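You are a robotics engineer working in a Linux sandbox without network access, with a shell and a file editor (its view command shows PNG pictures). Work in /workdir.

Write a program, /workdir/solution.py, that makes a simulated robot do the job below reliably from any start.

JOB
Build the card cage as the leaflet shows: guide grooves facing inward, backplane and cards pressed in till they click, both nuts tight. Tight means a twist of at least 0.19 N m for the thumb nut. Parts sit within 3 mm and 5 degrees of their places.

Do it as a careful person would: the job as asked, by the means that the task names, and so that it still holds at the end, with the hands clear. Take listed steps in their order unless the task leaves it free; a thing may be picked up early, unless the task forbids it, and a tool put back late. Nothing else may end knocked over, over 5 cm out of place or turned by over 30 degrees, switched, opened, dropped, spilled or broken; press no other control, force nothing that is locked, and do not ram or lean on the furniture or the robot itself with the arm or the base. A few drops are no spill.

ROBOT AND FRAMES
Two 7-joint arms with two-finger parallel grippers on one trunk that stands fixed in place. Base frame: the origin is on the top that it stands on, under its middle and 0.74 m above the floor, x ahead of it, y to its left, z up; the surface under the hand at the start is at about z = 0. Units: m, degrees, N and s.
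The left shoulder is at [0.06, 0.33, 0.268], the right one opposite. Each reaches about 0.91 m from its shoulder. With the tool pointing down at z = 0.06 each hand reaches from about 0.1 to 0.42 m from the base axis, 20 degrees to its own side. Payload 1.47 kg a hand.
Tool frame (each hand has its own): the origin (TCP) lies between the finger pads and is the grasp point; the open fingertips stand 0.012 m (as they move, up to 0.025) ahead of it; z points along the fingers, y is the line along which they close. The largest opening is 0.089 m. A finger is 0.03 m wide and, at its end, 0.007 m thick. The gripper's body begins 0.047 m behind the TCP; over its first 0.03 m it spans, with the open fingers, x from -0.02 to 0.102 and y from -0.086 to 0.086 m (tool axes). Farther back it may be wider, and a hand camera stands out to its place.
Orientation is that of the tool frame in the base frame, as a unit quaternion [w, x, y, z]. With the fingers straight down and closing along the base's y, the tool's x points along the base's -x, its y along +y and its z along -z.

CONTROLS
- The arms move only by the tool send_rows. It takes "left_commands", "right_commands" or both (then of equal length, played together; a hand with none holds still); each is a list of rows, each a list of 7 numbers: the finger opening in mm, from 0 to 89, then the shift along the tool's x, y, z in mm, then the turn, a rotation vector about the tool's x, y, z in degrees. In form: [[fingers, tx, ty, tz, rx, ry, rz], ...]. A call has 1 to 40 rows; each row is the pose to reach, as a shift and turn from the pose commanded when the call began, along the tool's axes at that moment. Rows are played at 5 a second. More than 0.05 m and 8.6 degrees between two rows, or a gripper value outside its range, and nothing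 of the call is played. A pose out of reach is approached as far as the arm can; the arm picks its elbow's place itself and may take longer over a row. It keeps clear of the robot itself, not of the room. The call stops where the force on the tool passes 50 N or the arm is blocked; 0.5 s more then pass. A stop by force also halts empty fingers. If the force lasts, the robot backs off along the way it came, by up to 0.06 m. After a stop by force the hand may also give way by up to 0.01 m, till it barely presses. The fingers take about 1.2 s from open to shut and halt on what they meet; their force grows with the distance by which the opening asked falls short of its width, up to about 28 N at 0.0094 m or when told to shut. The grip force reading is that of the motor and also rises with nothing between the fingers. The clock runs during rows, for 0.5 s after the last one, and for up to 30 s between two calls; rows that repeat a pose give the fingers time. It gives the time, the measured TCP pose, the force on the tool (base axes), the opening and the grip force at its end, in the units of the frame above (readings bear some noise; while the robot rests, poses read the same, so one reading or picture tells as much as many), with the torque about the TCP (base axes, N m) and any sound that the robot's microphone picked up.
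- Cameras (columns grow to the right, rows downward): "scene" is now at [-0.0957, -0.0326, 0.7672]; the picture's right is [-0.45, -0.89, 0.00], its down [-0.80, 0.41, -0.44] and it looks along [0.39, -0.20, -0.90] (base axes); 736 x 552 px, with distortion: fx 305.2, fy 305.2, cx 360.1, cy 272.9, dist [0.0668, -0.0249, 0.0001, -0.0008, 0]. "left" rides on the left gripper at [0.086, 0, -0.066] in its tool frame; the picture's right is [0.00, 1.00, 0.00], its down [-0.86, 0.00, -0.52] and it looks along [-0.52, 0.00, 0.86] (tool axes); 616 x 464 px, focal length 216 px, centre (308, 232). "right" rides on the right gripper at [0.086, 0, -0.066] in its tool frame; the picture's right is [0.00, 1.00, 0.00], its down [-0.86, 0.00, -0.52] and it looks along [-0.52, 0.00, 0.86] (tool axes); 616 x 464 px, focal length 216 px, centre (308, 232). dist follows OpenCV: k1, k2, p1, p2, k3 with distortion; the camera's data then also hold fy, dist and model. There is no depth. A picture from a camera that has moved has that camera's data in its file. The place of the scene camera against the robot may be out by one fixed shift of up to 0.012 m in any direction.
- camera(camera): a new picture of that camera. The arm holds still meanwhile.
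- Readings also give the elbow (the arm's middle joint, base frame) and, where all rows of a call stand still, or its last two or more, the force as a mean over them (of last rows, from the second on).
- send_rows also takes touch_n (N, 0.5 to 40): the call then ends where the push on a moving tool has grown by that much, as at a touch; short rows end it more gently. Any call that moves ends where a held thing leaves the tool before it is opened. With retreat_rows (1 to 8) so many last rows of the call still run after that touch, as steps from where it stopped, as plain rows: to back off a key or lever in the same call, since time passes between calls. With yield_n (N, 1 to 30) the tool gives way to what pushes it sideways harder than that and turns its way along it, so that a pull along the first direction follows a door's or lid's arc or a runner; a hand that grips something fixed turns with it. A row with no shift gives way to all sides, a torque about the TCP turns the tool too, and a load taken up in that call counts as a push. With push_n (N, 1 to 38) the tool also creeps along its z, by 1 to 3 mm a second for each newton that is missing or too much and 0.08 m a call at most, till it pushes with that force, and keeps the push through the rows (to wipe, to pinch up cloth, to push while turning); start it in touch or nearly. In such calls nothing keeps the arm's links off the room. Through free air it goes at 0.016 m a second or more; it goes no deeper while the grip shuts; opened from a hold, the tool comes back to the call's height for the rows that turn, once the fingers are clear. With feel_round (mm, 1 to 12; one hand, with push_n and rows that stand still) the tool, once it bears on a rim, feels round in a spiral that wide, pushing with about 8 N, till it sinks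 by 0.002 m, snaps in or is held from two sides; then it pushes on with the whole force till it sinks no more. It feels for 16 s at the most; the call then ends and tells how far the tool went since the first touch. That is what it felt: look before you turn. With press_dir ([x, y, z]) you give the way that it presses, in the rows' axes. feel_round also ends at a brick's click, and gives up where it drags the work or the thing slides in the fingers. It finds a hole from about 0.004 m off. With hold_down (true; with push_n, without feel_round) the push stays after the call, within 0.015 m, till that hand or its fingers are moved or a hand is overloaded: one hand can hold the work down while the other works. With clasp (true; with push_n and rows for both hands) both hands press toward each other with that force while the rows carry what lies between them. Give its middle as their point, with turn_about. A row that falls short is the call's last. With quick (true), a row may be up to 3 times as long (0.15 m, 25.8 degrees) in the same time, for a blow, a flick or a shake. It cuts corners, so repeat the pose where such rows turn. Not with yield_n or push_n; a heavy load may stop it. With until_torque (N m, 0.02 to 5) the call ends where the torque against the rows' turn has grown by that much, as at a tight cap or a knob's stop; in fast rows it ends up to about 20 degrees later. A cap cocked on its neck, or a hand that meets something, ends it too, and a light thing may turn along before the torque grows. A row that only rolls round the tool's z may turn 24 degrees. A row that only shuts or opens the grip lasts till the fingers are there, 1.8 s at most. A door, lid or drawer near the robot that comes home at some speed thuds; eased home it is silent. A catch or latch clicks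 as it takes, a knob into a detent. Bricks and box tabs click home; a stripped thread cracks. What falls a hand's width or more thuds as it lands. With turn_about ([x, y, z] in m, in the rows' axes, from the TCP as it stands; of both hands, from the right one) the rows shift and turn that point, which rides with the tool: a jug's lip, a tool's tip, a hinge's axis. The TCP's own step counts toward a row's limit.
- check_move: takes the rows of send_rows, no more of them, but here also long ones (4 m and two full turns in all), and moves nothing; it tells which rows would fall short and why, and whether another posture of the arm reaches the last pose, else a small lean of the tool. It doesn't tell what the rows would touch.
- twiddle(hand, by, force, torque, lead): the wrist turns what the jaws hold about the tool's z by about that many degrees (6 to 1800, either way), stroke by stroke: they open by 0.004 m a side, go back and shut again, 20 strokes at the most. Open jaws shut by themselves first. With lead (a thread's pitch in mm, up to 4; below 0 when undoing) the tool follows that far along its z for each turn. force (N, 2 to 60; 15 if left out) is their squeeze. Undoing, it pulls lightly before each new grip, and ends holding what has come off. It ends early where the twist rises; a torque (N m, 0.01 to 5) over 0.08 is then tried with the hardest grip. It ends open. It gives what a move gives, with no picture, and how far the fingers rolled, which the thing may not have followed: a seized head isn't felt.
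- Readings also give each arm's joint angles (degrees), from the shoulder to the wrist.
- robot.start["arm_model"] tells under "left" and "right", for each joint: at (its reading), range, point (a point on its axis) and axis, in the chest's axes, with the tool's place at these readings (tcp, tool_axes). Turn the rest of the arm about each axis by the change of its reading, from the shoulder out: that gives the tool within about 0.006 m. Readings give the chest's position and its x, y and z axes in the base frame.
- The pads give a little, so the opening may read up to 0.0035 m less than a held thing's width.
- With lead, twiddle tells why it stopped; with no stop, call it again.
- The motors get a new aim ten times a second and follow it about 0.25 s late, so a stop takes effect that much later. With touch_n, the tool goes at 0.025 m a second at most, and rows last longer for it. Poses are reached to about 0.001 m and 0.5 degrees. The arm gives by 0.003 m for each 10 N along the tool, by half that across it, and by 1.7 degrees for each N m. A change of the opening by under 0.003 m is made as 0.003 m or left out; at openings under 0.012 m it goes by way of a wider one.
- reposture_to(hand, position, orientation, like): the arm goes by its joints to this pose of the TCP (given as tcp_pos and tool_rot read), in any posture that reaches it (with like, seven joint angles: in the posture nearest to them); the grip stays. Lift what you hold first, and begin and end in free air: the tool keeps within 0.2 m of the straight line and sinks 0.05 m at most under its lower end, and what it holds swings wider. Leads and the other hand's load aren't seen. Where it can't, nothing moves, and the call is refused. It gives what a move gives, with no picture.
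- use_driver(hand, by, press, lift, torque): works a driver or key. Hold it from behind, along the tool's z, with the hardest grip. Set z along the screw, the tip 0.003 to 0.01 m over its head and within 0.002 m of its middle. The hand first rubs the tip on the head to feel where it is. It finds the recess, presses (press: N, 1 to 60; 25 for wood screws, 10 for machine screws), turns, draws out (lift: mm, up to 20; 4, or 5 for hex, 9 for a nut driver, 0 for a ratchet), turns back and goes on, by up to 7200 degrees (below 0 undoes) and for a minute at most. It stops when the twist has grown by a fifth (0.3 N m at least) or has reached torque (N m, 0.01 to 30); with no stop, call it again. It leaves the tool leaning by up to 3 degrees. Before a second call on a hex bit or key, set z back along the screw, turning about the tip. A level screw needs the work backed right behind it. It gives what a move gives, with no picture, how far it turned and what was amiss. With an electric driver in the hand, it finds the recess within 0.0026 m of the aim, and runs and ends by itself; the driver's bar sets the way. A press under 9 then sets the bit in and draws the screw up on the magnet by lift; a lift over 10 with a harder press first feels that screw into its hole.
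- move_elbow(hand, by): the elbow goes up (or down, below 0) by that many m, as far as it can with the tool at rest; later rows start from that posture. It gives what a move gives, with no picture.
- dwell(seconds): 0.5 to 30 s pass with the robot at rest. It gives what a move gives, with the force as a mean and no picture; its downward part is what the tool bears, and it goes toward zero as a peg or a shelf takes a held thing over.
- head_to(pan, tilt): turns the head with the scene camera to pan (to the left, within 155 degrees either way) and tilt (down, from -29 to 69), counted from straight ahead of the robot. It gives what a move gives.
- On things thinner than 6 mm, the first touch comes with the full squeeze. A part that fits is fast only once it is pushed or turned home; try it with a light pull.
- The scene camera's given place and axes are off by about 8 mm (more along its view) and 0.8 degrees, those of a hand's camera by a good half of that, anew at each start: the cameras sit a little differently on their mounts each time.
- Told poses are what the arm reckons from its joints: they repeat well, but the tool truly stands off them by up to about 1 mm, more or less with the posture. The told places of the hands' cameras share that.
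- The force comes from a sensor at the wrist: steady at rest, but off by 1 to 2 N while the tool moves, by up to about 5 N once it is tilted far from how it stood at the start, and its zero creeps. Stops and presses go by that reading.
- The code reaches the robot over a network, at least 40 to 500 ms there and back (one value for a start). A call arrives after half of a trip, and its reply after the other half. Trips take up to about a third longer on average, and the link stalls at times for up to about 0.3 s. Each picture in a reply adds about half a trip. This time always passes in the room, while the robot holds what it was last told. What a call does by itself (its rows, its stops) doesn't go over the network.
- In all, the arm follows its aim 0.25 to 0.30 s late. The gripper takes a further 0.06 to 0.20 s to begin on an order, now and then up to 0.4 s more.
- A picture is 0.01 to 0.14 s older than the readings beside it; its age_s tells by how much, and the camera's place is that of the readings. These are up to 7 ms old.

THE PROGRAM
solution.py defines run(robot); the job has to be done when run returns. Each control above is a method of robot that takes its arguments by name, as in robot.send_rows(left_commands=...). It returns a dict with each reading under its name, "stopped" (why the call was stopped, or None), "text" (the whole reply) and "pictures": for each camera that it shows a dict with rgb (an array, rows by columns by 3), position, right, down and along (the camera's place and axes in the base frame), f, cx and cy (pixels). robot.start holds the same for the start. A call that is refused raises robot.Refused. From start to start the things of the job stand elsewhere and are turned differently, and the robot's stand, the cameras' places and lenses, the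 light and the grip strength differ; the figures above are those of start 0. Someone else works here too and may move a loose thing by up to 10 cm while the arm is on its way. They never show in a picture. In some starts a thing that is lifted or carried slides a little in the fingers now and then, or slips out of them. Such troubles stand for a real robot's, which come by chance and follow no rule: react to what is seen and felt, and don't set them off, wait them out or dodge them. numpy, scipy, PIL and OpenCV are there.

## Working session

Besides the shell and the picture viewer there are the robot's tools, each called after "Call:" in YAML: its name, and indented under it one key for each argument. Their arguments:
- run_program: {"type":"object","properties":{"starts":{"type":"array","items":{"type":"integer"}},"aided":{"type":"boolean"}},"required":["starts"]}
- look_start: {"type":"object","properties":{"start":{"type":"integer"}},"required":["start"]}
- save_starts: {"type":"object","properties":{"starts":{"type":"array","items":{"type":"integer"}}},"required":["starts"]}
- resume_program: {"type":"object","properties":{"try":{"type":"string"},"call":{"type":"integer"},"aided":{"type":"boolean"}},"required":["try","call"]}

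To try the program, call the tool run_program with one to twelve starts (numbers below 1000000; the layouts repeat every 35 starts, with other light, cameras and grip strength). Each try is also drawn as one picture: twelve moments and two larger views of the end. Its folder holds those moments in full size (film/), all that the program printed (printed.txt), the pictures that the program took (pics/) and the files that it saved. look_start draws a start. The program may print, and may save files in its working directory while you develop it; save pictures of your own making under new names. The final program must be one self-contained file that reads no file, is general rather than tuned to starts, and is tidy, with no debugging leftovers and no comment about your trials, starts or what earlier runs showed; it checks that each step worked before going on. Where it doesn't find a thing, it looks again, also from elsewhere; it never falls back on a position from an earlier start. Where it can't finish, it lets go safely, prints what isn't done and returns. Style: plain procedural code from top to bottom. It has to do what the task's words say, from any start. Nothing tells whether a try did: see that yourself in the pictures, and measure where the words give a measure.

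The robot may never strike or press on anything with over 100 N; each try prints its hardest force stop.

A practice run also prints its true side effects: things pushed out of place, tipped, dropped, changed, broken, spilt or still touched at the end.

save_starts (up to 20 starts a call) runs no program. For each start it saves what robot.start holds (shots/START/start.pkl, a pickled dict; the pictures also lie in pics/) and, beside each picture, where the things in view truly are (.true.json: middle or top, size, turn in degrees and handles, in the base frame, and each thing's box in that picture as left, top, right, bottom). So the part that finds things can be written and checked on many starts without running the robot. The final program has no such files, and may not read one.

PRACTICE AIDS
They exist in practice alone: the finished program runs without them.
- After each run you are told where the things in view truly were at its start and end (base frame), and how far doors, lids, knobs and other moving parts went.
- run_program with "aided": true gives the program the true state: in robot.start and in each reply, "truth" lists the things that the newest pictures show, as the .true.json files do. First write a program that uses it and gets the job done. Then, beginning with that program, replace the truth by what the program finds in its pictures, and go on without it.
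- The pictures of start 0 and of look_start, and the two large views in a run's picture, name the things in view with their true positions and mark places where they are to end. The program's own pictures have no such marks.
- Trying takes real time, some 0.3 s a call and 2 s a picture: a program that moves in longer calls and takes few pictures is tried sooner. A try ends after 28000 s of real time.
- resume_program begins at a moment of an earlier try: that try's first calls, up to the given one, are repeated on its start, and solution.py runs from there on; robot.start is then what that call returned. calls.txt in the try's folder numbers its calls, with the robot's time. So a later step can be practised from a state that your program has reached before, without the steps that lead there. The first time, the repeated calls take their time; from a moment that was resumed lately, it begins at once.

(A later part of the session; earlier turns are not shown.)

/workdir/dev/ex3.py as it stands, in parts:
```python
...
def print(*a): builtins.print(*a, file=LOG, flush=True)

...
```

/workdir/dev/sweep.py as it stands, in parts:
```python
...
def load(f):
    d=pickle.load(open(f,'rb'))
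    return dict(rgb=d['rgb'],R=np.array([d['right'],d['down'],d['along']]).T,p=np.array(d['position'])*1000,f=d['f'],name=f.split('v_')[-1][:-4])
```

```bash
cd /workdir; python3 - <<'E'
import pickle,glob,numpy as np,os,re
from scipy.spatial.transform import Rotation as Rot
np.set_printoptions(precision=2,suppress=True,linewidth=150)
M=np.array([[0,-0.85585,-0.51723],[1,0,0],[0,-0.51723,0.85585]])
for h in 'lr':
    fs=sorted(glob.glob(f'runs/006_start9/v_{h}_*.pkl')); A=[];b=[];ps=[]
    for f in fs:
        d=pickle.load(open(f,'rb')); p,R=d['tcp']
        Rc=np.array([d['right'],d['down'],d['along']]).T; R=Rc@M.T
        A.append(np.hstack([R,np.eye(3)])); b.append((d['position']-p)*1000); ps.append(p)
    A=np.vstack(A); b=np.concatenate(b); x=np.linalg.lstsq(A,b,rcond=None)[0]; r=(b-A@x).reshape(-1,3)
    print(h,x,r.std(0))
    for f,rr,p in list(zip(fs,r,ps))[::3]: print('   ',f[18:-4].ljust(14),rr+x[3:],p)
E
```

```text
l [ 86.52   0.14 -65.86  -0.81  -0.55  -0.45] [0.26 0.22 0.31]
    l_bp0          [-0.51 -0.19 -0.49] [0.28 0.57 0.04]
    l_bp3          [-0.65 -0.71 -0.27] [0.25 0.63 0.04]
    l_bp6          [-0.84 -0.1  -0.16] [0.28 0.57 0.06]
    l_cage0        [-0.44 -0.34 -1.05] [0.52 0.12 0.16]
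    l_cage3        [-0.61 -0.58 -0.21] [0.39 0.14 0.16]
    l_cage6        [-0.42 -0.45  0.23] [0.36 0.09 0.15]
    l_cagelow1     [-0.67 -0.58 -0.44] [0.37 0.15 0.07]
    l_guide1       [-0.62 -0.49 -0.11] [0.31 0.4  0.11]
    l_guide4       [-0.77 -0.52 -0.48] [0.37 0.39 0.12]
    l_guide7       [-1.13 -0.23 -0.59] [0.38 0.39 0.12]
    l_self_12      [-0.61 -0.49 -0.27] [0.3  0.12 0.27]
    l_spin0        [-0.65 -0.8  -0.77] [0.37 0.14 0.16]
    l_spin3        [-0.88 -0.53 -0.43] [0.37 0.15 0.16]
    l_spin6        [-1.13 -0.54 -0.69] [0.37 0.15 0.16]
r [ 86.42  -0.01 -66.08  -0.29   0.31   1.23] [0.26 0.25 0.3 ]
    r_bar0         [-0.4   0.36  1.41] [ 0.11 -0.04  0.06]
    r_bar3         [-1.11  0.65  0.86] [ 0.13 -0.04  0.05]
    r_card10       [-0.46  0.1   0.97] [ 0.34 -0.22  0.1 ]
    r_card4        [-0.18  0.62  1.63] [ 0.34 -0.1   0.12]
    r_card7        [-0.08  0.81  0.61] [ 0.34 -0.1   0.13]
    r_grip0_12     [-0.15  0.45  1.03] [ 0.3  -0.06  0.33]
    r_grip1_12     [-0.15  0.45  1.02] [ 0.3  -0.06  0.33]
    r_nut0         [-0.48  0.44  0.91] [ 0.31 -0.32  0.04]
    r_nut3         [0.06 0.09 1.56] [ 0.33 -0.32  0.04]
    r_spin2        [-0.32  0.12  1.74] [0.37 0.15 0.16]
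    r_spin5        [-0.12  0.36  2.  ] [0.37 0.14 0.16]
```

```bash
cd /workdir; cat > dev/sweep.py <<'E'
import pickle,glob,numpy as np,cv2
from scipy.spatial.transform import Rotation as Rot
np.set_printoptions(precision=2,suppress=True,linewidth=170)
def load(f):
    d=pickle.load(open(f,'rb'))
    T=np.eye(4); T[:3,:3]=Rot.from_matrix(np.array([d['right'],d['down'],d['along']]).T).as_matrix(); T[:3,3]=np.array(d['position'])*1000
    n=f.split('v_')[-1][:-4]
    return dict(rgb=d['rgb'],T=T,f=d['f'],name=n,hand=n[0],tcp=d['tcp'])
def se3(x):
    T=np.eye(4); T[:3,:3]=Rot.from_rotvec(np.radians(x[3:])).as_matrix(); T[:3,3]=x[:3]; return T
def proj(Tco,P,f=216.1):
    Q=P@Tco[:3,:3].T+Tco[:3,3]; return Q[...,:2]/Q[...,2:]*f+[307.5,231.5]
def rect(v,Tco,axis,val,ur,vr,s):
    u=np.arange(ur[0],ur[1],1/s); w=np.arange(vr[1],vr[0],-1/s); U,W=np.meshgrid(u,w)
    P={2:(U,W,U*0+val),1:(U,U*0+val,W),0:(U*0+val,U,W)}[axis]
    uv=proj(Tco,np.stack(P,-1)).astype(np.float32)
    return cv2.remap(v['rgb'],uv[...,0],uv[...,1],cv2.INTER_CUBIC)[:,:,::-1].copy()
def grid(im,ur,vr,s,step=10,name=''):
    for u in range(int(np.ceil(ur[0]/step))*step,int(ur[1]),step):
        x=int(round((u-ur[0])*s)); cv2.line(im,(x,0),(x,8),(0,0,255)); cv2.putText(im,str(u),(x-8,20),0,0.35,(0,0,255))
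        for w in range(int(np.ceil(vr[0]/step))*step,int(vr[1]),step): cv2.circle(im,(x,int(round((vr[1]-w)*s))),1,(0,0,255),-1)
    for w in range(int(np.ceil(vr[0]/step))*step,int(vr[1]),step):
        y=int(round((vr[1]-w)*s)); cv2.putText(im,str(w),(2,y+4),0,0.35,(0,0,255))
    cv2.putText(im,name,(30,im.shape[0]-6),0,0.5,(0,255,255))
    return im
E
cat > /tmp/a.py <<'E'
import sys; sys.path.insert(0,'dev')
from sweep import *
from scipy.optimize import least_squares
R='runs/006_start9/'
V=[load(f) for f in sorted(glob.glob(R+'v_?_spin*.pkl')+glob.glob(R+'v_l_cage*.pkl'))]
To=se3([374,145,0,0,0,-101])
P=np.array([[0,0,8],[-44,24,8],[44,24,8],[-44,-24,8],[44,-24,8],[-84,20,8],[84,20,8.]])
D={'l':np.zeros(6),'r':np.zeros(6)}
def blobs(v):
    g=v['rgb'].min(2).astype(np.float32); th=g-cv2.morphologyEx(g,cv2.MORPH_OPEN,cv2.getStructuringElement(cv2.MORPH_ELLIPSE,(27,27)))
    n,l,st,c=cv2.connectedComponentsWithStats((th>55).astype(np.uint8))
    ok=[i for i in range(1,n) if 18<st[i,4]<500 and st[i,4]>0.6*st[i,2]*st[i,3] and 0.55<st[i,2]/st[i,3]<1.8]
    return c[ok]
B=[blobs(v) for v in V]
for gate in (16,10,5,3):
    obs=[]
    for k,v in enumerate(V):
        uv=proj(np.linalg.inv(v['T']@se3(D[v['hand']]))@To,P)
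        for i,u in enumerate(uv):
            d=np.linalg.norm(B[k]-u,axis=1)
            if d.min()<gate: obs.append((k,i,B[k][d.argmin()]))
    def res(x):
        d={'l':se3(x[21:27]),'r':se3(x[27:33])}; Q=x[:21].reshape(7,3)
        return np.concatenate([proj(np.linalg.inv(V[k]['T']@d[V[k]['hand']])@To,Q[i])-u for k,i,u in obs]+[x[21:]/np.tile([4,4,4,.4,.4,.4],2)*0.5])
    s=least_squares(res,np.r_[P.ravel(),D['l'],D['r']],loss='soft_l1',f_scale=0.7)
    P=s.x[:21].reshape(7,3); D={'l':s.x[21:27],'r':s.x[27:]}
    print(len(obs),np.median(abs(s.fun)))
print(P,D); pickle.dump(D,open('/tmp/D.pkl','wb'))
E
python3 /tmp/a.py
```

```text
139 0.30495789160540454
149 0.2941093579056968
148 0.3078798772901905
147 0.29398587466181425
[[  1.19  -0.8   11.9 ]
 [-38.95  26.93  12.03]
 [ 40.79  27.4   12.53]
 [-38.46 -29.12  11.98]
 [ 41.29 -28.62  12.1 ]
 [-82.75  18.81  11.88]
 [ 84.93  19.66  11.69]] {'l': array([-0.64,  0.22, -8.03,  0.38,  0.23,  0.1 ]), 'r': array([-3.4 ,  0.77,  1.68, -0.04, -0.04,  0.51])}
```

```bash
cd /workdir; cat > /tmp/b.py <<'E'
import sys; sys.path.insert(0,'dev')
from sweep import *
R='runs/006_start9/v_'
D=pickle.load(open('/tmp/D.pkl','rb'))
To=se3([374,145,0,0,0,-101])@se3([1.1,-0.8,0,0,0,0.25])
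def show(n,To,axis,val,ur,vr,s):
    v=load(R+n+'.pkl'); return grid(rect(v,np.linalg.inv(v['T']@se3(D[v['hand']]))@To,axis,val,ur,vr,s),ur,vr,s,10,f'{n} {"xyz"[axis]}={val}')
def stack(rows):
    rs=[]
    for r in rows:
        H=max(i.shape[0] for i in r); rs.append(np.hstack([cv2.copyMakeBorder(i,0,H-i.shape[0]+3,0,3,0) for i in r]))
    W=max(i.shape[1] for i in rs); return np.vstack([cv2.copyMakeBorder(i,0,0,0,W-i.shape[1],0) for i in rs])
if __name__=='__main__':
  cv2.imwrite('pics/a.png',stack([[show('l_cagelow3',To,2,22,(-90,10),(-75,-30),6),show('l_cagelow0',To,2,22,(-90,10),(-75,-30),6),show('l_cagelow0',To,1,-20,(-100,-60),(0,45),6),show('l_cagelow0',To,1,-68,(-90,-40),(-15,30),6)],
  [show('l_cage7',To,0,-113,(-80,80),(-5,135),4),show('l_spin3',To,1,28,(70,130),(-5,135),4),show('l_cage2',To,1,28,(70,130),(-5,135),4),show('l_cage4',To,2,103,(90,130),(0,60),8)]]))
E
python3 /tmp/b.py
```

```text
(no output)
```

View /workdir/pics/a.png

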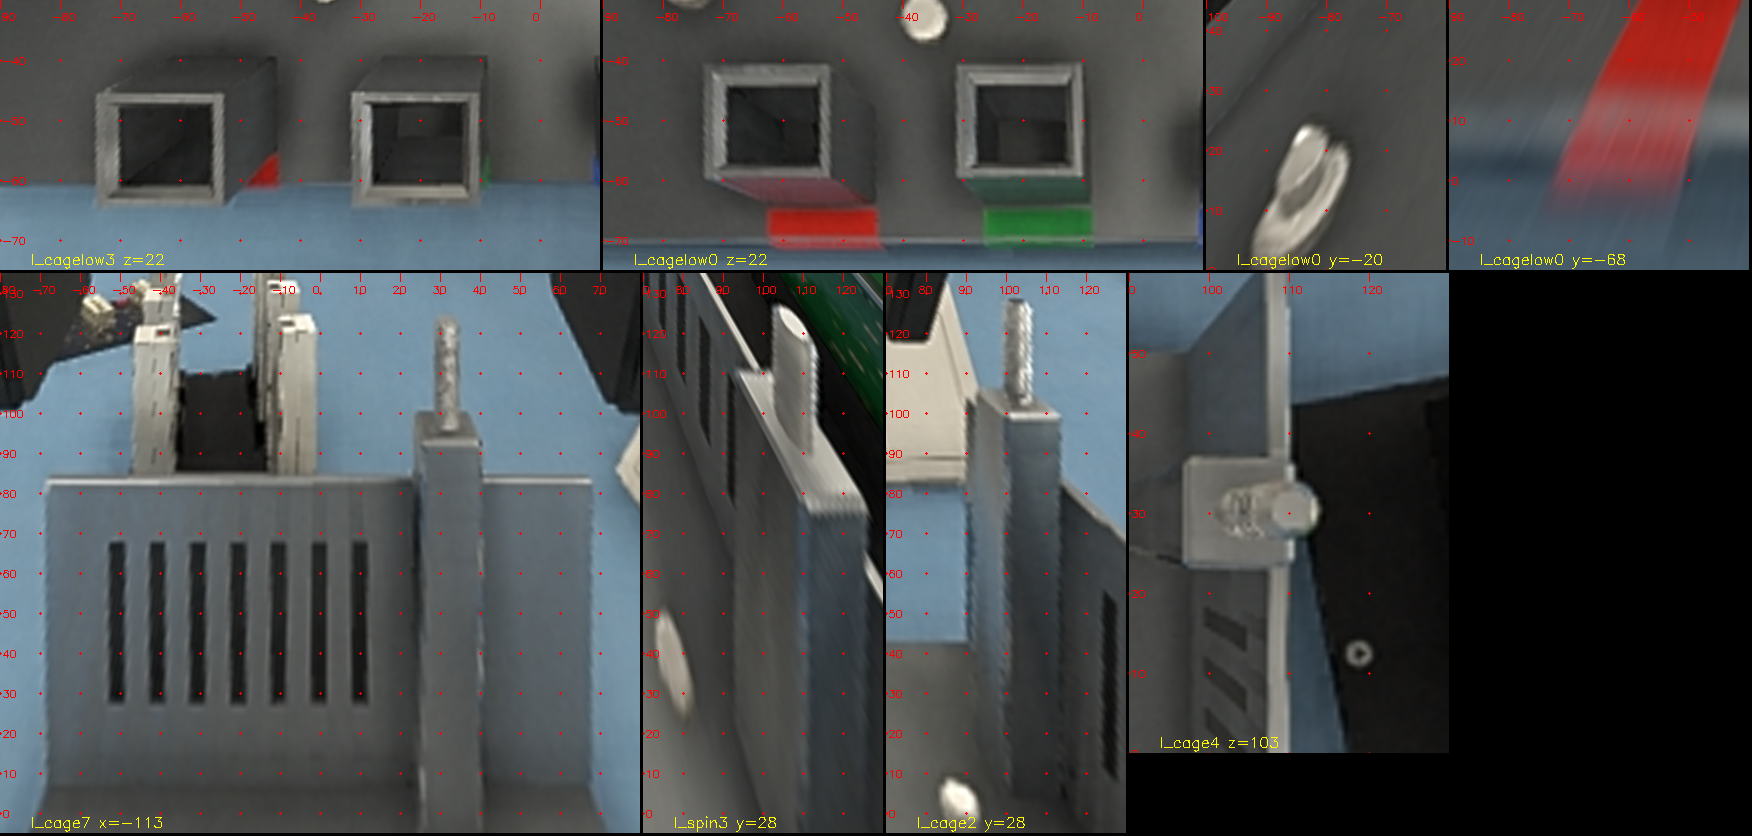

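```bash
cd /workdir; mkdir -p src; cat > src/a_geom.py <<'E'
import cv2
import numpy as np
from scipy.spatial.transform import Rotation

HANDS = ('left', 'right')


# ---------------------------------------------------------------- frames (mm, degrees, 4 x 4 poses)

def pose(x=0.0, y=0.0, z=0.0, rx=0.0, ry=0.0, rz=0.0):
    """The pose with this shift and this rotation vector."""
    T = np.eye(4)
    T[:3, :3] = cv2.Rodrigues(np.radians([rx, ry, rz], dtype=float))[0]
    T[:3, 3] = x, y, z
    return T


def twist(T):
    """Shift and rotation vector of a pose: the inverse of pose()."""
    return np.r_[T[:3, 3], np.degrees(Rotation.from_matrix(T[:3, :3]).as_rotvec())]


def inv(T):
    U = np.eye(4)
    U[:3, :3] = T[:3, :3].T
    U[:3, 3] = -T[:3, :3].T @ T[:3, 3]
    return U


def carry(T, points):
    return np.asarray(points, float) @ T[:3, :3].T + T[:3, 3]


def moved(T, shift):
    """The pose shifted along the base axes."""
    U = T.copy()
    U[:3, 3] += shift
    return U


def wrap(angle):
    return (angle + 180.0) % 360.0 - 180.0


def yaw_of(T):
    return np.degrees(np.arctan2(T[1, 0] - T[0, 1], T[0, 0] + T[1, 1]))


def unit(v):
    return v / (np.linalg.norm(v, axis=-1, keepdims=True) + 1e-12)


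def downward(x, y, z, heading, lean=0.0):
    """Tool pointing down, its camera looking toward the heading; lean swings the fingers toward it."""
    return pose(x, y, z, rz=heading) @ pose(ry=180.0 - lean)


E
cat > src/b_shape.py <<'E'
# ---------------------------------------------------------------- shapes
# A shape is a list of edges, seen in pictures, and of boxes, which hide edges and must not be run into.
# An edge is (start, end, normal of its face, shade, radius): shade +1 or -1 tells that its face is the
# brighter or the darker side; with a radius it is one flank of a round rod about the line given.

def polygon(corners, shade=0):
    corners = np.array(corners, float)
    normal = unit(np.cross(corners, np.roll(corners, -1, 0)).sum(0))
    return [(a, b, normal, shade, 0.0) for a, b in zip(corners, np.roll(corners, -1, 0))]


def patch(axis, side, level, u0, u1, v0, v1, shade=0):
    """A rectangle square to an axis and facing to one side of it."""
    corners = [np.roll([level, u, v], axis) for u, v in ((u0, v0), (u1, v0), (u1, v1), (u0, v1))]
    return polygon(corners[::side], shade)


def lid(x, y, z, width, depth, shade=0):
    return patch(2, 1, z, x - width / 2, x + width / 2, y - depth / 2, y + depth / 2, shade)


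def disc(x, y, z, radius, shade=0, side=1):
    turns = np.linspace(0, 2 * np.pi, 17)[:-1]
    return polygon([(x + 1.02 * radius * np.cos(a), y + 1.02 * radius * np.sin(a), z) for a in turns][::side], shade)


def rod(x, y, z0, z1, radius, shade=0):
    return [(np.array([x, y, z0]), np.array([x, y, z1]), np.zeros(3), shade * s, radius * s) for s in (1, -1)]


def box(x, y, z0, z1, width, depth):
    return np.array([[x - width / 2, y - depth / 2, z0], [x + width / 2, y + depth / 2, z1]])


def outline(block, shade=0):
    """The edges of a box where they stand against the background."""
    edges = []
    for axis in range(3):
        u, v = (axis + 1) % 3, (axis + 2) % 3
        for side, level in ((-1, block[0, axis]), (1, block[1, axis])):
            for a, b, normal, _, _ in patch(axis, side, level, *block[:, u], *block[:, v]):
                edges.append((a, b, normal, shade, np.nan))
    return edges


def shape(edges, boxes, step=2.5):
    """Samples the edges; returns the arrays that the picture fit works on."""
    rows = []
    for a, b, normal, shade, radius in edges:
        count = max(1, int(np.linalg.norm(b - a) / step + 0.37))
        for k in range(count):
            rows.append(np.r_[a + (b - a) * (k + 0.5) / count, unit(b - a), normal, shade, radius])
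    rows = np.array(rows).reshape(-1, 11)
    return {'point': rows[:, :3], 'along': rows[:, 3:6], 'normal': rows[:, 6:9], 'shade': rows[:, 9],
            'radius': np.nan_to_num(rows[:, 10]), 'rim': np.isnan(rows[:, 10]), 'boxes': np.array(boxes, float).reshape(-1, 2, 3)}


E
cat > dev/vis0.py <<'E'
F, CENTRE = 216.1, np.array([307.5, 231.5])

def project(X):
    return X[..., :2] / np.maximum(X[..., 2:], 1.0) * F + CENTRE

def blocked(eye, points, boxes, grow):
    """Which sight lines from the eye to the points pass through a box."""
    if not len(boxes) or not len(points):
        return np.zeros(len(points), bool)
    ray = points - eye
    ray = np.where(abs(ray) < 1e-6, 1e-6, ray).astype(np.float32)
    near, far = 0.0, 1.0
    for k in range(3):
        a = (boxes[:, 0, k] - grow - eye[k]).astype(np.float32) / ray[:, k, None]
        b = (boxes[:, 1, k] + grow - eye[k]).astype(np.float32) / ray[:, k, None]
        near, far = np.maximum(near, np.minimum(a, b)), np.minimum(far, np.maximum(a, b))
    return (near < far).any(1)

def visible(sh, Tco, mask=None, others=()):
    eye = inv(Tco)[:3, 3]
    sight = unit(eye - sh['point'])
    P = sh['point'] + sh['radius'][:, None] * unit(np.cross(sh['along'], sight))
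    ok = ((sh['normal'] * sight).sum(1) > 0.1) | (sh['radius'] != 0)
    outward = np.cross(sh['along'], sh['normal'])
    ok &= ~sh['rim'] | ((outward * sight).sum(1) < 0.1)
    ok &= abs((sh['along'] * sight).sum(1)) < 0.97
    X = carry(Tco, P); uv = project(X)
    ok &= (X[:, 2] > 25) & (uv > 4).all(1) & (uv < [611, 459]).all(1)
    idx = np.flatnonzero(ok)
    if mask is not None:
        idx = idx[mask[uv[idx, 1].astype(int), uv[idx, 0].astype(int)] == 0]
    idx = idx[~blocked(eye, P[idx] + 1.5 * sight[idx], sh['boxes'], -0.2)]
    return idx, P[idx]

def sides(Tco, P, along):
    X = carry(Tco, P); uv = project(X)
    t = unit(project(X + along @ Tco[:3, :3].T) - uv)
    return X, uv, np.c_[t[:, 1], -t[:, 0]]

def find_edges(img, uv, n, shade, reach):
    """Offset along n (into the face) of the likeliest picture edge near each sample, and its strength."""
    offs = np.arange(-2 * reach - 1.5, 2 * reach + 1.6, 0.5)
    prof = 0
    for s in (-0.7, 0.7):
        at = (uv[:, None] + s * np.c_[-n[:, 1], n[:, 0]][:, None] + offs[None, :, None] * n[:, None]).astype(np.float32)
        prof = prof + cv2.remap(img, at[..., 0], at[..., 1], cv2.INTER_CUBIC, borderMode=cv2.BORDER_REPLICATE) / 2
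    g = prof[:, 2:] - prof[:, :-2]
    m = np.sqrt((g * g).mean(2))
    m = np.where(g.sum(2) * shade[:, None] < 0, 0, m)
    a, b, c = m[:, :-2], m[:, 1:-1], m[:, 2:]
    d = offs[2:-2] + 0.25 * (a - c) / np.minimum(a - 2 * b + c, -1e-3)
    merit = np.where((b >= a) & (b > c) & (b > 3), np.sqrt(b) * np.exp(-0.5 * (d / reach) ** 2), 0)
    k = merit.argmax(1); r = np.arange(len(k))
    return np.where(merit[r, k] > 0, d[r, k], 0), np.where(merit[r, k] > 0, b[r, k], 0)
E
cat > dev/pfit.py <<'E'
import sys; sys.path.insert(0,'/workdir/dev')
from sweep import *
for f in ('src/a_geom','src/b_shape','dev/vis0'): exec(open(f'/workdir/{f}.py').read())
def gmask(v):
    m=np.zeros((464,616),np.uint8)
    if 'low' in v['name']: cv2.fillPoly(m,[np.array([[80,464],[130,390],[235,330],[270,250],[345,250],[380,330],[490,390],[540,464]])],1)
    else:
        pl=np.array([[0,464],[0,420],[110,350],[180,262],[215,262],[245,300],[240,395],[308,395],[308,464]]); cv2.fillPoly(m,[pl],1); cv2.fillPoly(m,[pl*[-1,1]+[616,0]],1)
    return m
def pfit(V,make,par,poses,D,sched=(3,2,2,1.5,1,1,0.8,0.8),freeD=True,fixed=(),vsig=(0.3,0.3,0.3,0.05,0.05,0.05),psig=(5,5,0.5,0.05,0.05,3),verbose=True,freeF=False):
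    """V views, make(par)->shape; poses: dict hand->pose; D: dict hand->mount correction (pose)"""
    names=[k for k in par if k not in fixed]; hands=sorted(poses); par0=dict(par)
    for v in V:
        v.setdefault('img',cv2.GaussianBlur(v['rgb'].astype(np.float32),(0,0),0.5)); v.setdefault('mask',gmask(v)); v.setdefault('e',np.zeros(6))
    p0={h:poses[h].copy() for h in hands}
    n=len(names); N=n+12*len(hands)+6*len(V)+1
    for reach in sched:
        sh=make(par); dsh=[]
        for k in names:
            s2=make({**par,k:par[k]+1e-3})
            if len(s2['point'])!=len(sh['point']): s2=make({**par,k:par[k]-1e-3}); dsh.append((-(s2['point']-sh['point'])*1e3,-(s2['radius']-sh['radius'])*1e3))
            else: dsh.append(((s2['point']-sh['point'])*1e3,(s2['radius']-sh['radius'])*1e3))
        H=np.zeros((N,N)); b=np.zeros(N); allr=[]
        for vi,v in enumerate(V):
            h=v['hand']; hi=hands.index(h); Tco=inv(v['T']@D[h]@pose(*v['e']))@poses[h]; v['Tco']=Tco
            idx,P=visible(sh,Tco,v['mask'])
            if len(idx)==0: continue
            X,uv,nn=sides(Tco,P,sh['along'][idx]); d,st=find_edges(v['img'],uv,nn,sh['shade'][idx],reach)
            v['dbg']=(uv,nn,d,st)
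            w=np.minimum(st/20,1)/(1+(d/(0.6*reach))**2)**2
            g=np.c_[nn*F/X[:,2:],-(nn*(uv-CENTRE)).sum(1)/X[:,2]]; go=g@Tco[:3,:3]
            side=unit(np.cross(sh['along'][idx],unit(inv(Tco)[:3,3]-P)))
            J=np.zeros((len(idx),N))
            for j,(dp,dr) in enumerate(dsh): J[:,j]=(go*(dp[idx]+dr[idx,None]*side)).sum(1)
            o=n+12*hi; J[:,o:o+6]=np.c_[go,np.radians(np.cross(P,go))]; Jc=-np.c_[g,np.radians(np.cross(X,g))]; J[:,o+6:o+12]=Jc
            o=n+12*len(hands)+6*vi; J[:,o:o+6]=Jc
            J[:,-1]=(nn*(uv-CENTRE)).sum(1)/F
            H+=J.T@(J*w[:,None]); b+=J.T@(w*d); allr.append(d[st>10])
        sig=np.r_[np.full(n,3.0),np.tile(np.r_[psig,np.array([5,5,5,.4,.4,.4]) if freeD else np.full(6,1e-4)],len(hands)),np.tile(vsig,len(V)),2 if freeF else 1e-4]
        cur=np.r_[[par[k]-par0[k] for k in names],np.concatenate([np.r_[twist(inv(p0[h])@poses[h]),twist(D[h])*freeD] for h in hands]),np.concatenate([v['e'] for v in V]),0]
        C=np.linalg.inv(H+np.diag(sig**-2.)); x=C@(b-cur/sig**2)
        for j,k in enumerate(names): par[k]+=x[j]
        for hi,h in enumerate(hands):
            o=n+12*hi; poses[h]=poses[h]@pose(*x[o:o+6]); D[h]=D[h]@pose(*x[o+6:o+12])
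        for vi,v in enumerate(V): o=n+12*len(hands)+6*vi; v['e']=v['e']+x[o:o+6]
    if verbose:
        print('median |r|',np.median(abs(np.concatenate(allr))).round(3),'dF',x[-1].round(2))
        print(' '.join(f'{k}={par[k]:.2f}({np.sqrt(C[j,j]):.2f})' for j,k in enumerate(names)))
        for h in hands: print(h,'pose',twist(poses[h]),'D',twist(D[h]))
        print('view err std',np.std([v['e'] for v in V],0))
def overlay(v,s=3,crop=None):
    uv,nn,d,st=v['dbg']; im=cv2.resize(v['rgb'][:,:,::-1],None,fx=s,fy=s,interpolation=cv2.INTER_CUBIC)
    for u,dd,t in zip(uv,d,st): cv2.circle(im,tuple(((u+0.5)*s*16-8).astype(int)),12,(0,255,0) if t>8 and abs(dd)<0.6 else (0,0,255),-1,cv2.LINE_AA,4)
    lo=np.maximum(uv.min(0)-8,0)*s; hi=(uv.max(0)+8)*s
    return im[int(lo[1]):int(hi[1]),int(lo[0]):int(hi[0])][::-1,::-1].copy()
def stack(rows):
    rs=[]
    for r in rows:
        H=max(i.shape[0] for i in r); rs.append(np.hstack([cv2.copyMakeBorder(i,0,H-i.shape[0]+3,0,3,0) for i in r]))
    W=max(i.shape[1] for i in rs); return np.vstack([cv2.copyMakeBorder(i,0,0,0,W-i.shape[1],0) for i in rs])
E
cat > dev/fit_cage.py <<'E'
from pfit import *
R='/workdir/runs/006_start9/'
V=[load(f) for f in sorted(glob.glob(R+'v_?_spin*.pkl')+glob.glob(R+'v_l_cage*.pkl'))]
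par=dict(dz=12,dr=4,d1x=40,d1y=28,d2x=84,d2y=20,sx1=20,sx2=60,sy=50.5,sz=26,sw=20,sd=18,hw=15,hd=13,hz=24.5,floor=6,wx=113,wo=115,wy=68,wz=84,v0=-50,vp=10,vw=4,vz0=28,vz1=68,px=106,py=31,pw=14,pd=14,pz=99,tx=106,ty=31,tr=3,tz=128,mw=18,my=-64.5)
def make(p):
    p=type('P',(),p); E=[];B=[box(0,0,0,p.floor,2*p.wo,2*p.wy)]
    for x,y in [(0,0),(p.d2x,p.d2y),(-p.d2x,p.d2y)]+[(a*p.d1x,b*p.d1y) for a in (1,-1) for b in (1,-1)]: E+=disc(x,y,p.dz,p.dr,1)
    for x in (-p.sx2,-p.sx1,p.sx1,p.sx2):
        for y in (-p.sy,p.sy):
            E+=lid(x,y,p.sz,p.sw,p.sd,1)+lid(x,y,p.hz,p.hw,p.hd,-1); B.append(box(x,y,p.floor,p.hz-0.5,p.sw,p.sd))
    for s in (1,-1):
        w=box(s*(p.wx+p.wo)/2,0,0,p.wz,p.wo-p.wx,2*p.wy); E+=outline(w); B.append(w)
        for k in range(7):
            y=p.v0+k*p.vp
            E+=patch(0,-s,s*p.wx,y-p.vw/2,y+p.vw/2,p.vz0,p.vz1,-1)+patch(0,s,s*p.wo,y-p.vw/2,y+p.vw/2,p.vz0,p.vz1,-1)
        b=box(s*p.px,p.py,p.floor,p.pz,p.pw,p.pd); B.append(b); E+=lid(s*p.px,p.py,p.pz,p.pw,p.pd)+outline(box(s*p.px,p.py,p.wz,p.pz,p.pw,p.pd))
        E+=rod(s*p.tx,p.ty,p.pz+4,p.tz-3,p.tr,1)+disc(s*p.tx,p.ty,p.tz,p.tr-0.6,1); B.append(box(s*p.tx,p.ty,p.pz,p.tz-1,4,4))
    E+=[e for e in outline(B[0]) if abs(e[0][0]-e[1][0])>100 and e[0][2]>1]
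    return shape(E,B)
if __name__=='__main__':
    D={h:pose(*x) for h,x in pickle.load(open('/tmp/D.pkl','rb')).items()}
    poses={h:pose(374,145,0,rz=-101)@pose(1.1,-0.8,0,rz=0.25) for h in 'lr'}
    pfit(V,make,par,poses,D,fixed=('mw','my'),psig=(5,5,1,0.05,0.05,3),freeF=True)
    pickle.dump(D,open('/workdir/dev/D9.pkl','wb'))
    n={v['name']:v for v in V}
    cv2.imwrite('/workdir/pics/a.png',stack([[overlay(n['l_cagelow0'],2),overlay(n['l_cage7'],2)],[overlay(n['r_spin2'],2.5),overlay(n['l_spin3'],2.5)]]))
E
cd dev; time python3 fit_cage.py
```

```text
median |r| 0.148 dF 0.15
dz=11.34(0.65) dr=3.89(0.02) d1x=39.93(0.06) d1y=27.99(0.05) d2x=83.91(0.11) d2y=19.96(0.07) sx1=19.99(0.03) sx2=59.97(0.07) sy=51.98(0.06) sz=27.31(0.65) sw=20.02(0.04) sd=17.91(0.04) hw=14.94(0.06) hd=12.95(0.06) hz=25.56(0.65) floor=6.82(0.66) wx=111.85(0.12) wo=114.68(0.12) wy=67.48(0.07) wz=83.31(0.65) v0=-49.93(0.06) vp=9.99(0.01) vw=3.96(0.02) vz0=28.35(0.65) vz1=68.38(0.65) px=104.70(0.12) py=30.14(0.06) pw=13.29(0.09) pd=13.72(0.08) pz=100.26(0.66) tx=105.75(0.15) ty=30.06(0.08) tr=2.47(0.06) tz=126.77(0.69)
l pose [ 372.8   143.84    0.43   -0.09    0.07 -100.57] D [-0.64  0.34 -7.94  0.45  0.24  0.11]
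r pose [ 374.08  144.45    0.05   -0.02   -0.03 -100.19] D [-4.4  -0.2   1.34 -0.19  0.3   0.24]
view err std [0.1  0.13 0.13 0.01 0.01 0.01]
real	0m21.915s
user	0m21.276s
sys	0m0.287s
```

View /workdir/pics/a.png

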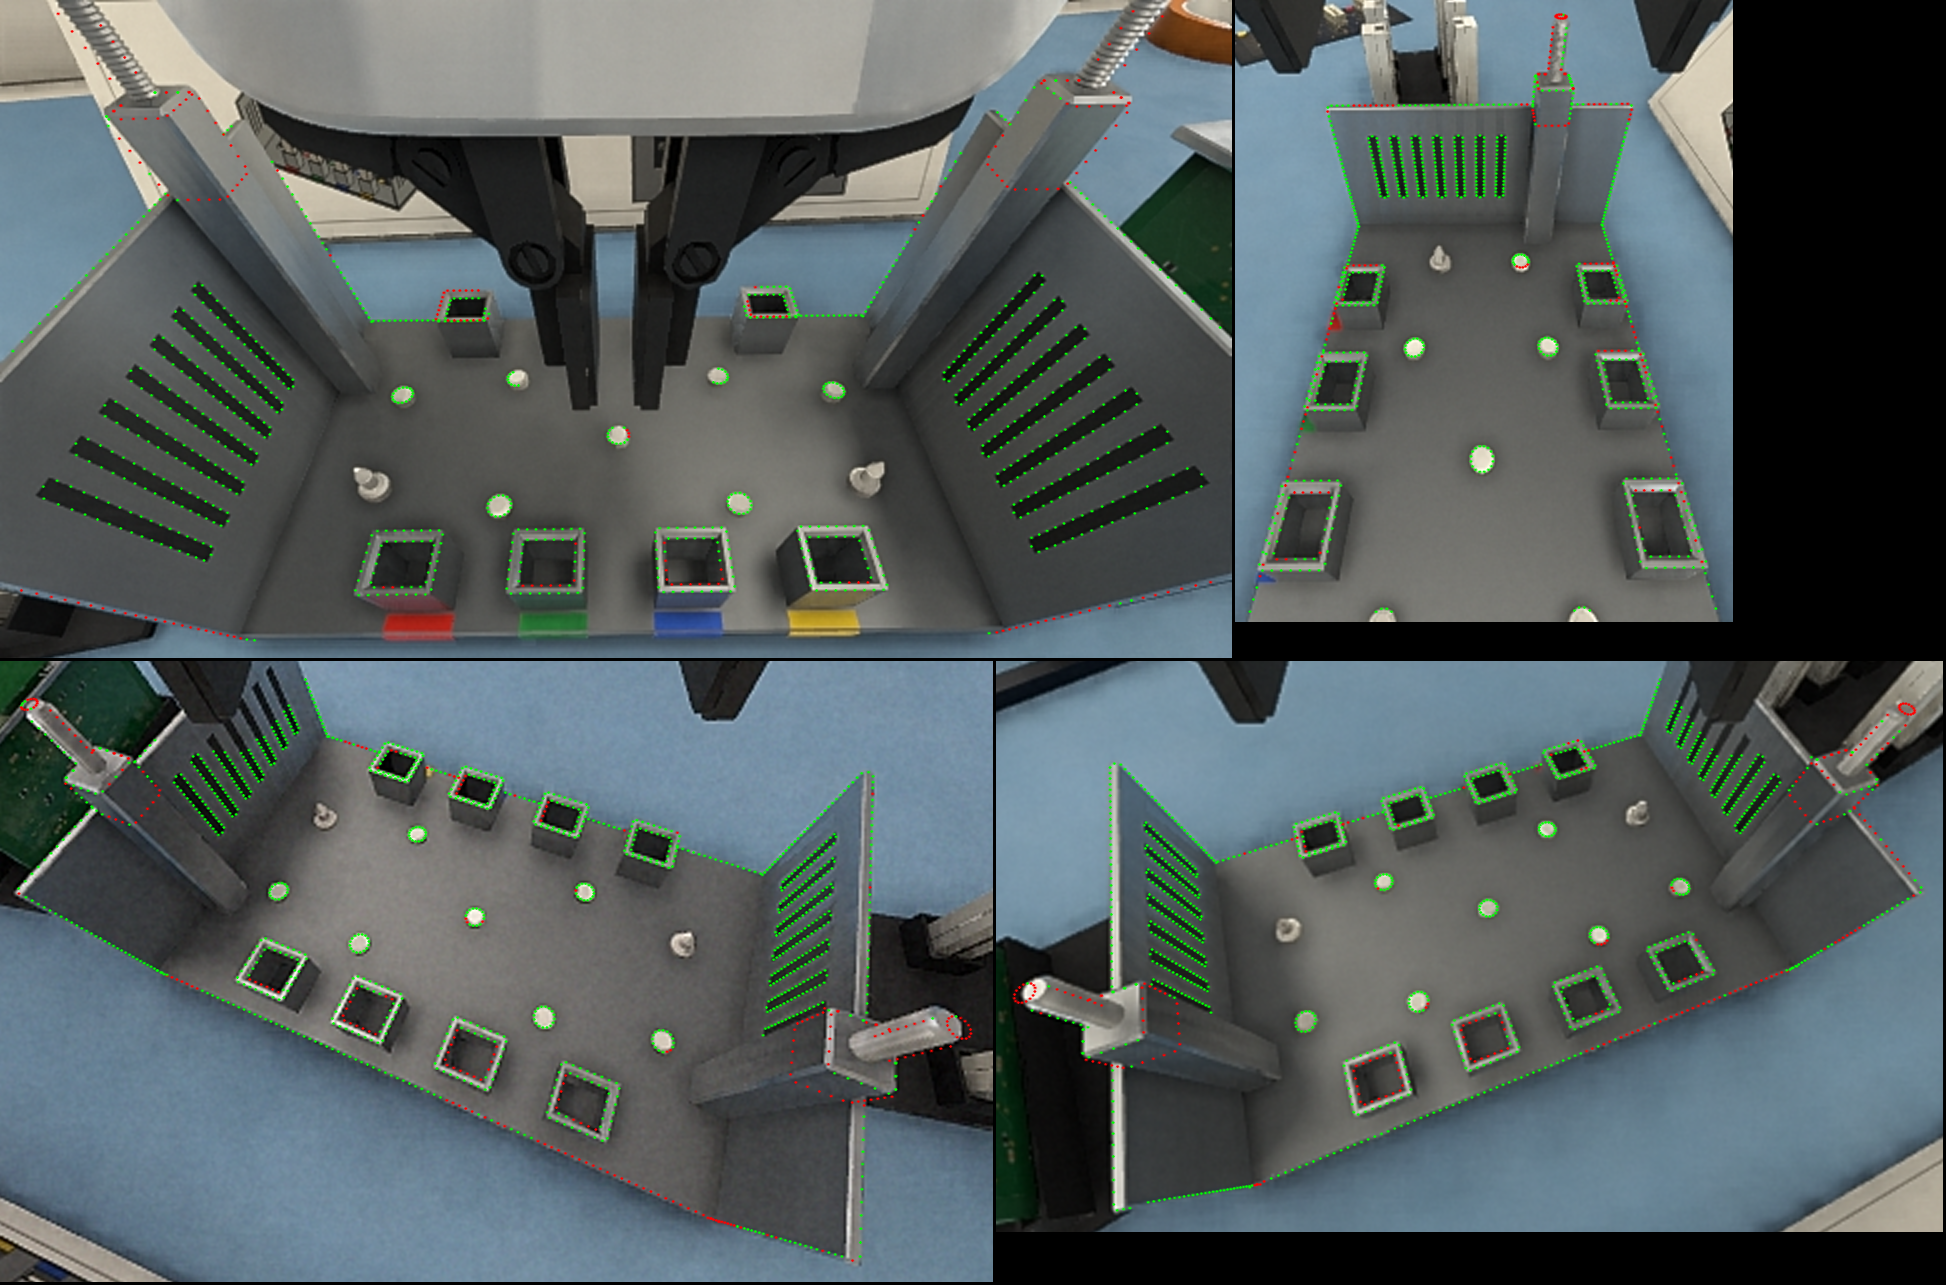

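```bash
cd /workdir/dev; sed -i 's/^par=.*/par=dict(dz=11,dr=4,d1x=40,d1y=28,d2x=84,d2y=20,sx1=20,sx2=60,sy=52,sz=27,sw=20,sd=18,hw=15,hd=13,hz=25.3,floor=6,wx=112,wo=115,wy=67.6,wz=83,v0=-50,vp=10,vw=4,vz0=28,vz1=68,px=104,py=30,pw=14,pd=14,pz=101,tx=104,ty=30,tr=3,tz=128,mw=18,my=-64.5)/; s/+outline(box(s\*p.px,p.py,p.wz,p.pz,p.pw,p.pd))/+[e for e in outline(box(s*p.px,p.py,p.wz,p.pz,p.pw,p.pd)) if e[0][2]!=e[1][2]]/; s/fixed=(.mw.,.my.)/fixed=("mw","my","vz0")/' fit_cage.py; python3 fit_cage.py
cat > /tmp/c.py <<'E'
import sys; sys.path.insert(0,'/workdir/dev')
from pfit import *
R='/workdir/runs/006_start9/v_'
D=pickle.load(open('/workdir/dev/D9.pkl','rb'))
def show(n,To,axis,val,ur,vr,s,step=10):
    v=load(R+n+'.pkl'); return grid(rect(v,inv(v['T']@D[v['hand']])@To,axis,val,ur,vr,s),ur,vr,s,step,f'{n} {"xyz"[axis]}={val}')
if __name__=='__main__':
  B=pose(278,569,0,rz=-154); G=pose(374,394,0,rz=-90); K=pose(345,-100,0,rz=-90)
  cv2.imwrite('/workdir/pics/a.png',stack([[show('l_bp1',B,2,2,(-100,100),(-45,45),4.5),show('l_bp1',B,2,15,(-100,100),(-45,45),4.5)],
  [show('l_guide1',G,2,92,(0,40),(10,40),10,5),show('l_guide1',G,2,4,(-100,100),(-60,60),3),show('l_guide9',G,0,-67,(-50,50),(-5,100),3.5),show('l_guide1',G,1,-20,(0,40),(-5,100),3.5)],
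  [show('r_card1',K,2,85,(-50,50),(-60,60),4),show('r_card1',K,2,101,(-50,50),(-60,60),4),show('r_card10',K,0,67,(-60,60),(-5,110),4),show('r_card3',K,2,4,(-110,110),(-60,60),2.5)]]))
E
python3 /tmp/c.py
```

```text
median |r| 0.199 dF 0.28
dz=10.99(0.14) dr=3.87(0.02) d1x=39.91(0.06) d1y=27.98(0.05) d2x=83.86(0.12) d2y=19.94(0.07) sx1=20.00(0.03) sx2=59.97(0.07) sy=51.98(0.06) sz=26.94(0.12) sw=20.03(0.05) sd=17.92(0.04) hw=14.92(0.06) hd=12.96(0.06) hz=25.20(0.12) floor=6.42(0.15) wx=111.84(0.12) wo=114.99(0.12) wy=67.43(0.07) wz=81.89(0.14) v0=-49.92(0.06) vp=9.99(0.01) vw=3.94(0.02) vz1=68.02(0.15) px=103.64(0.12) py=29.95(0.06) pw=13.37(0.10) pd=13.93(0.09) pz=100.39(0.16) tx=104.00(0.12) ty=29.93(0.07) tr=2.98(0.04) tz=126.21(0.19)
l pose [ 372.8   143.83    0.68   -0.07    0.08 -100.56] D [-0.62  0.37 -8.    0.48  0.24  0.1 ]
r pose [ 374.07  144.43    0.06   -0.01   -0.01 -100.19] D [-4.39 -0.29  1.52 -0.16  0.3   0.24]
view err std [0.1  0.13 0.13 0.01 0.01 0.01]
```

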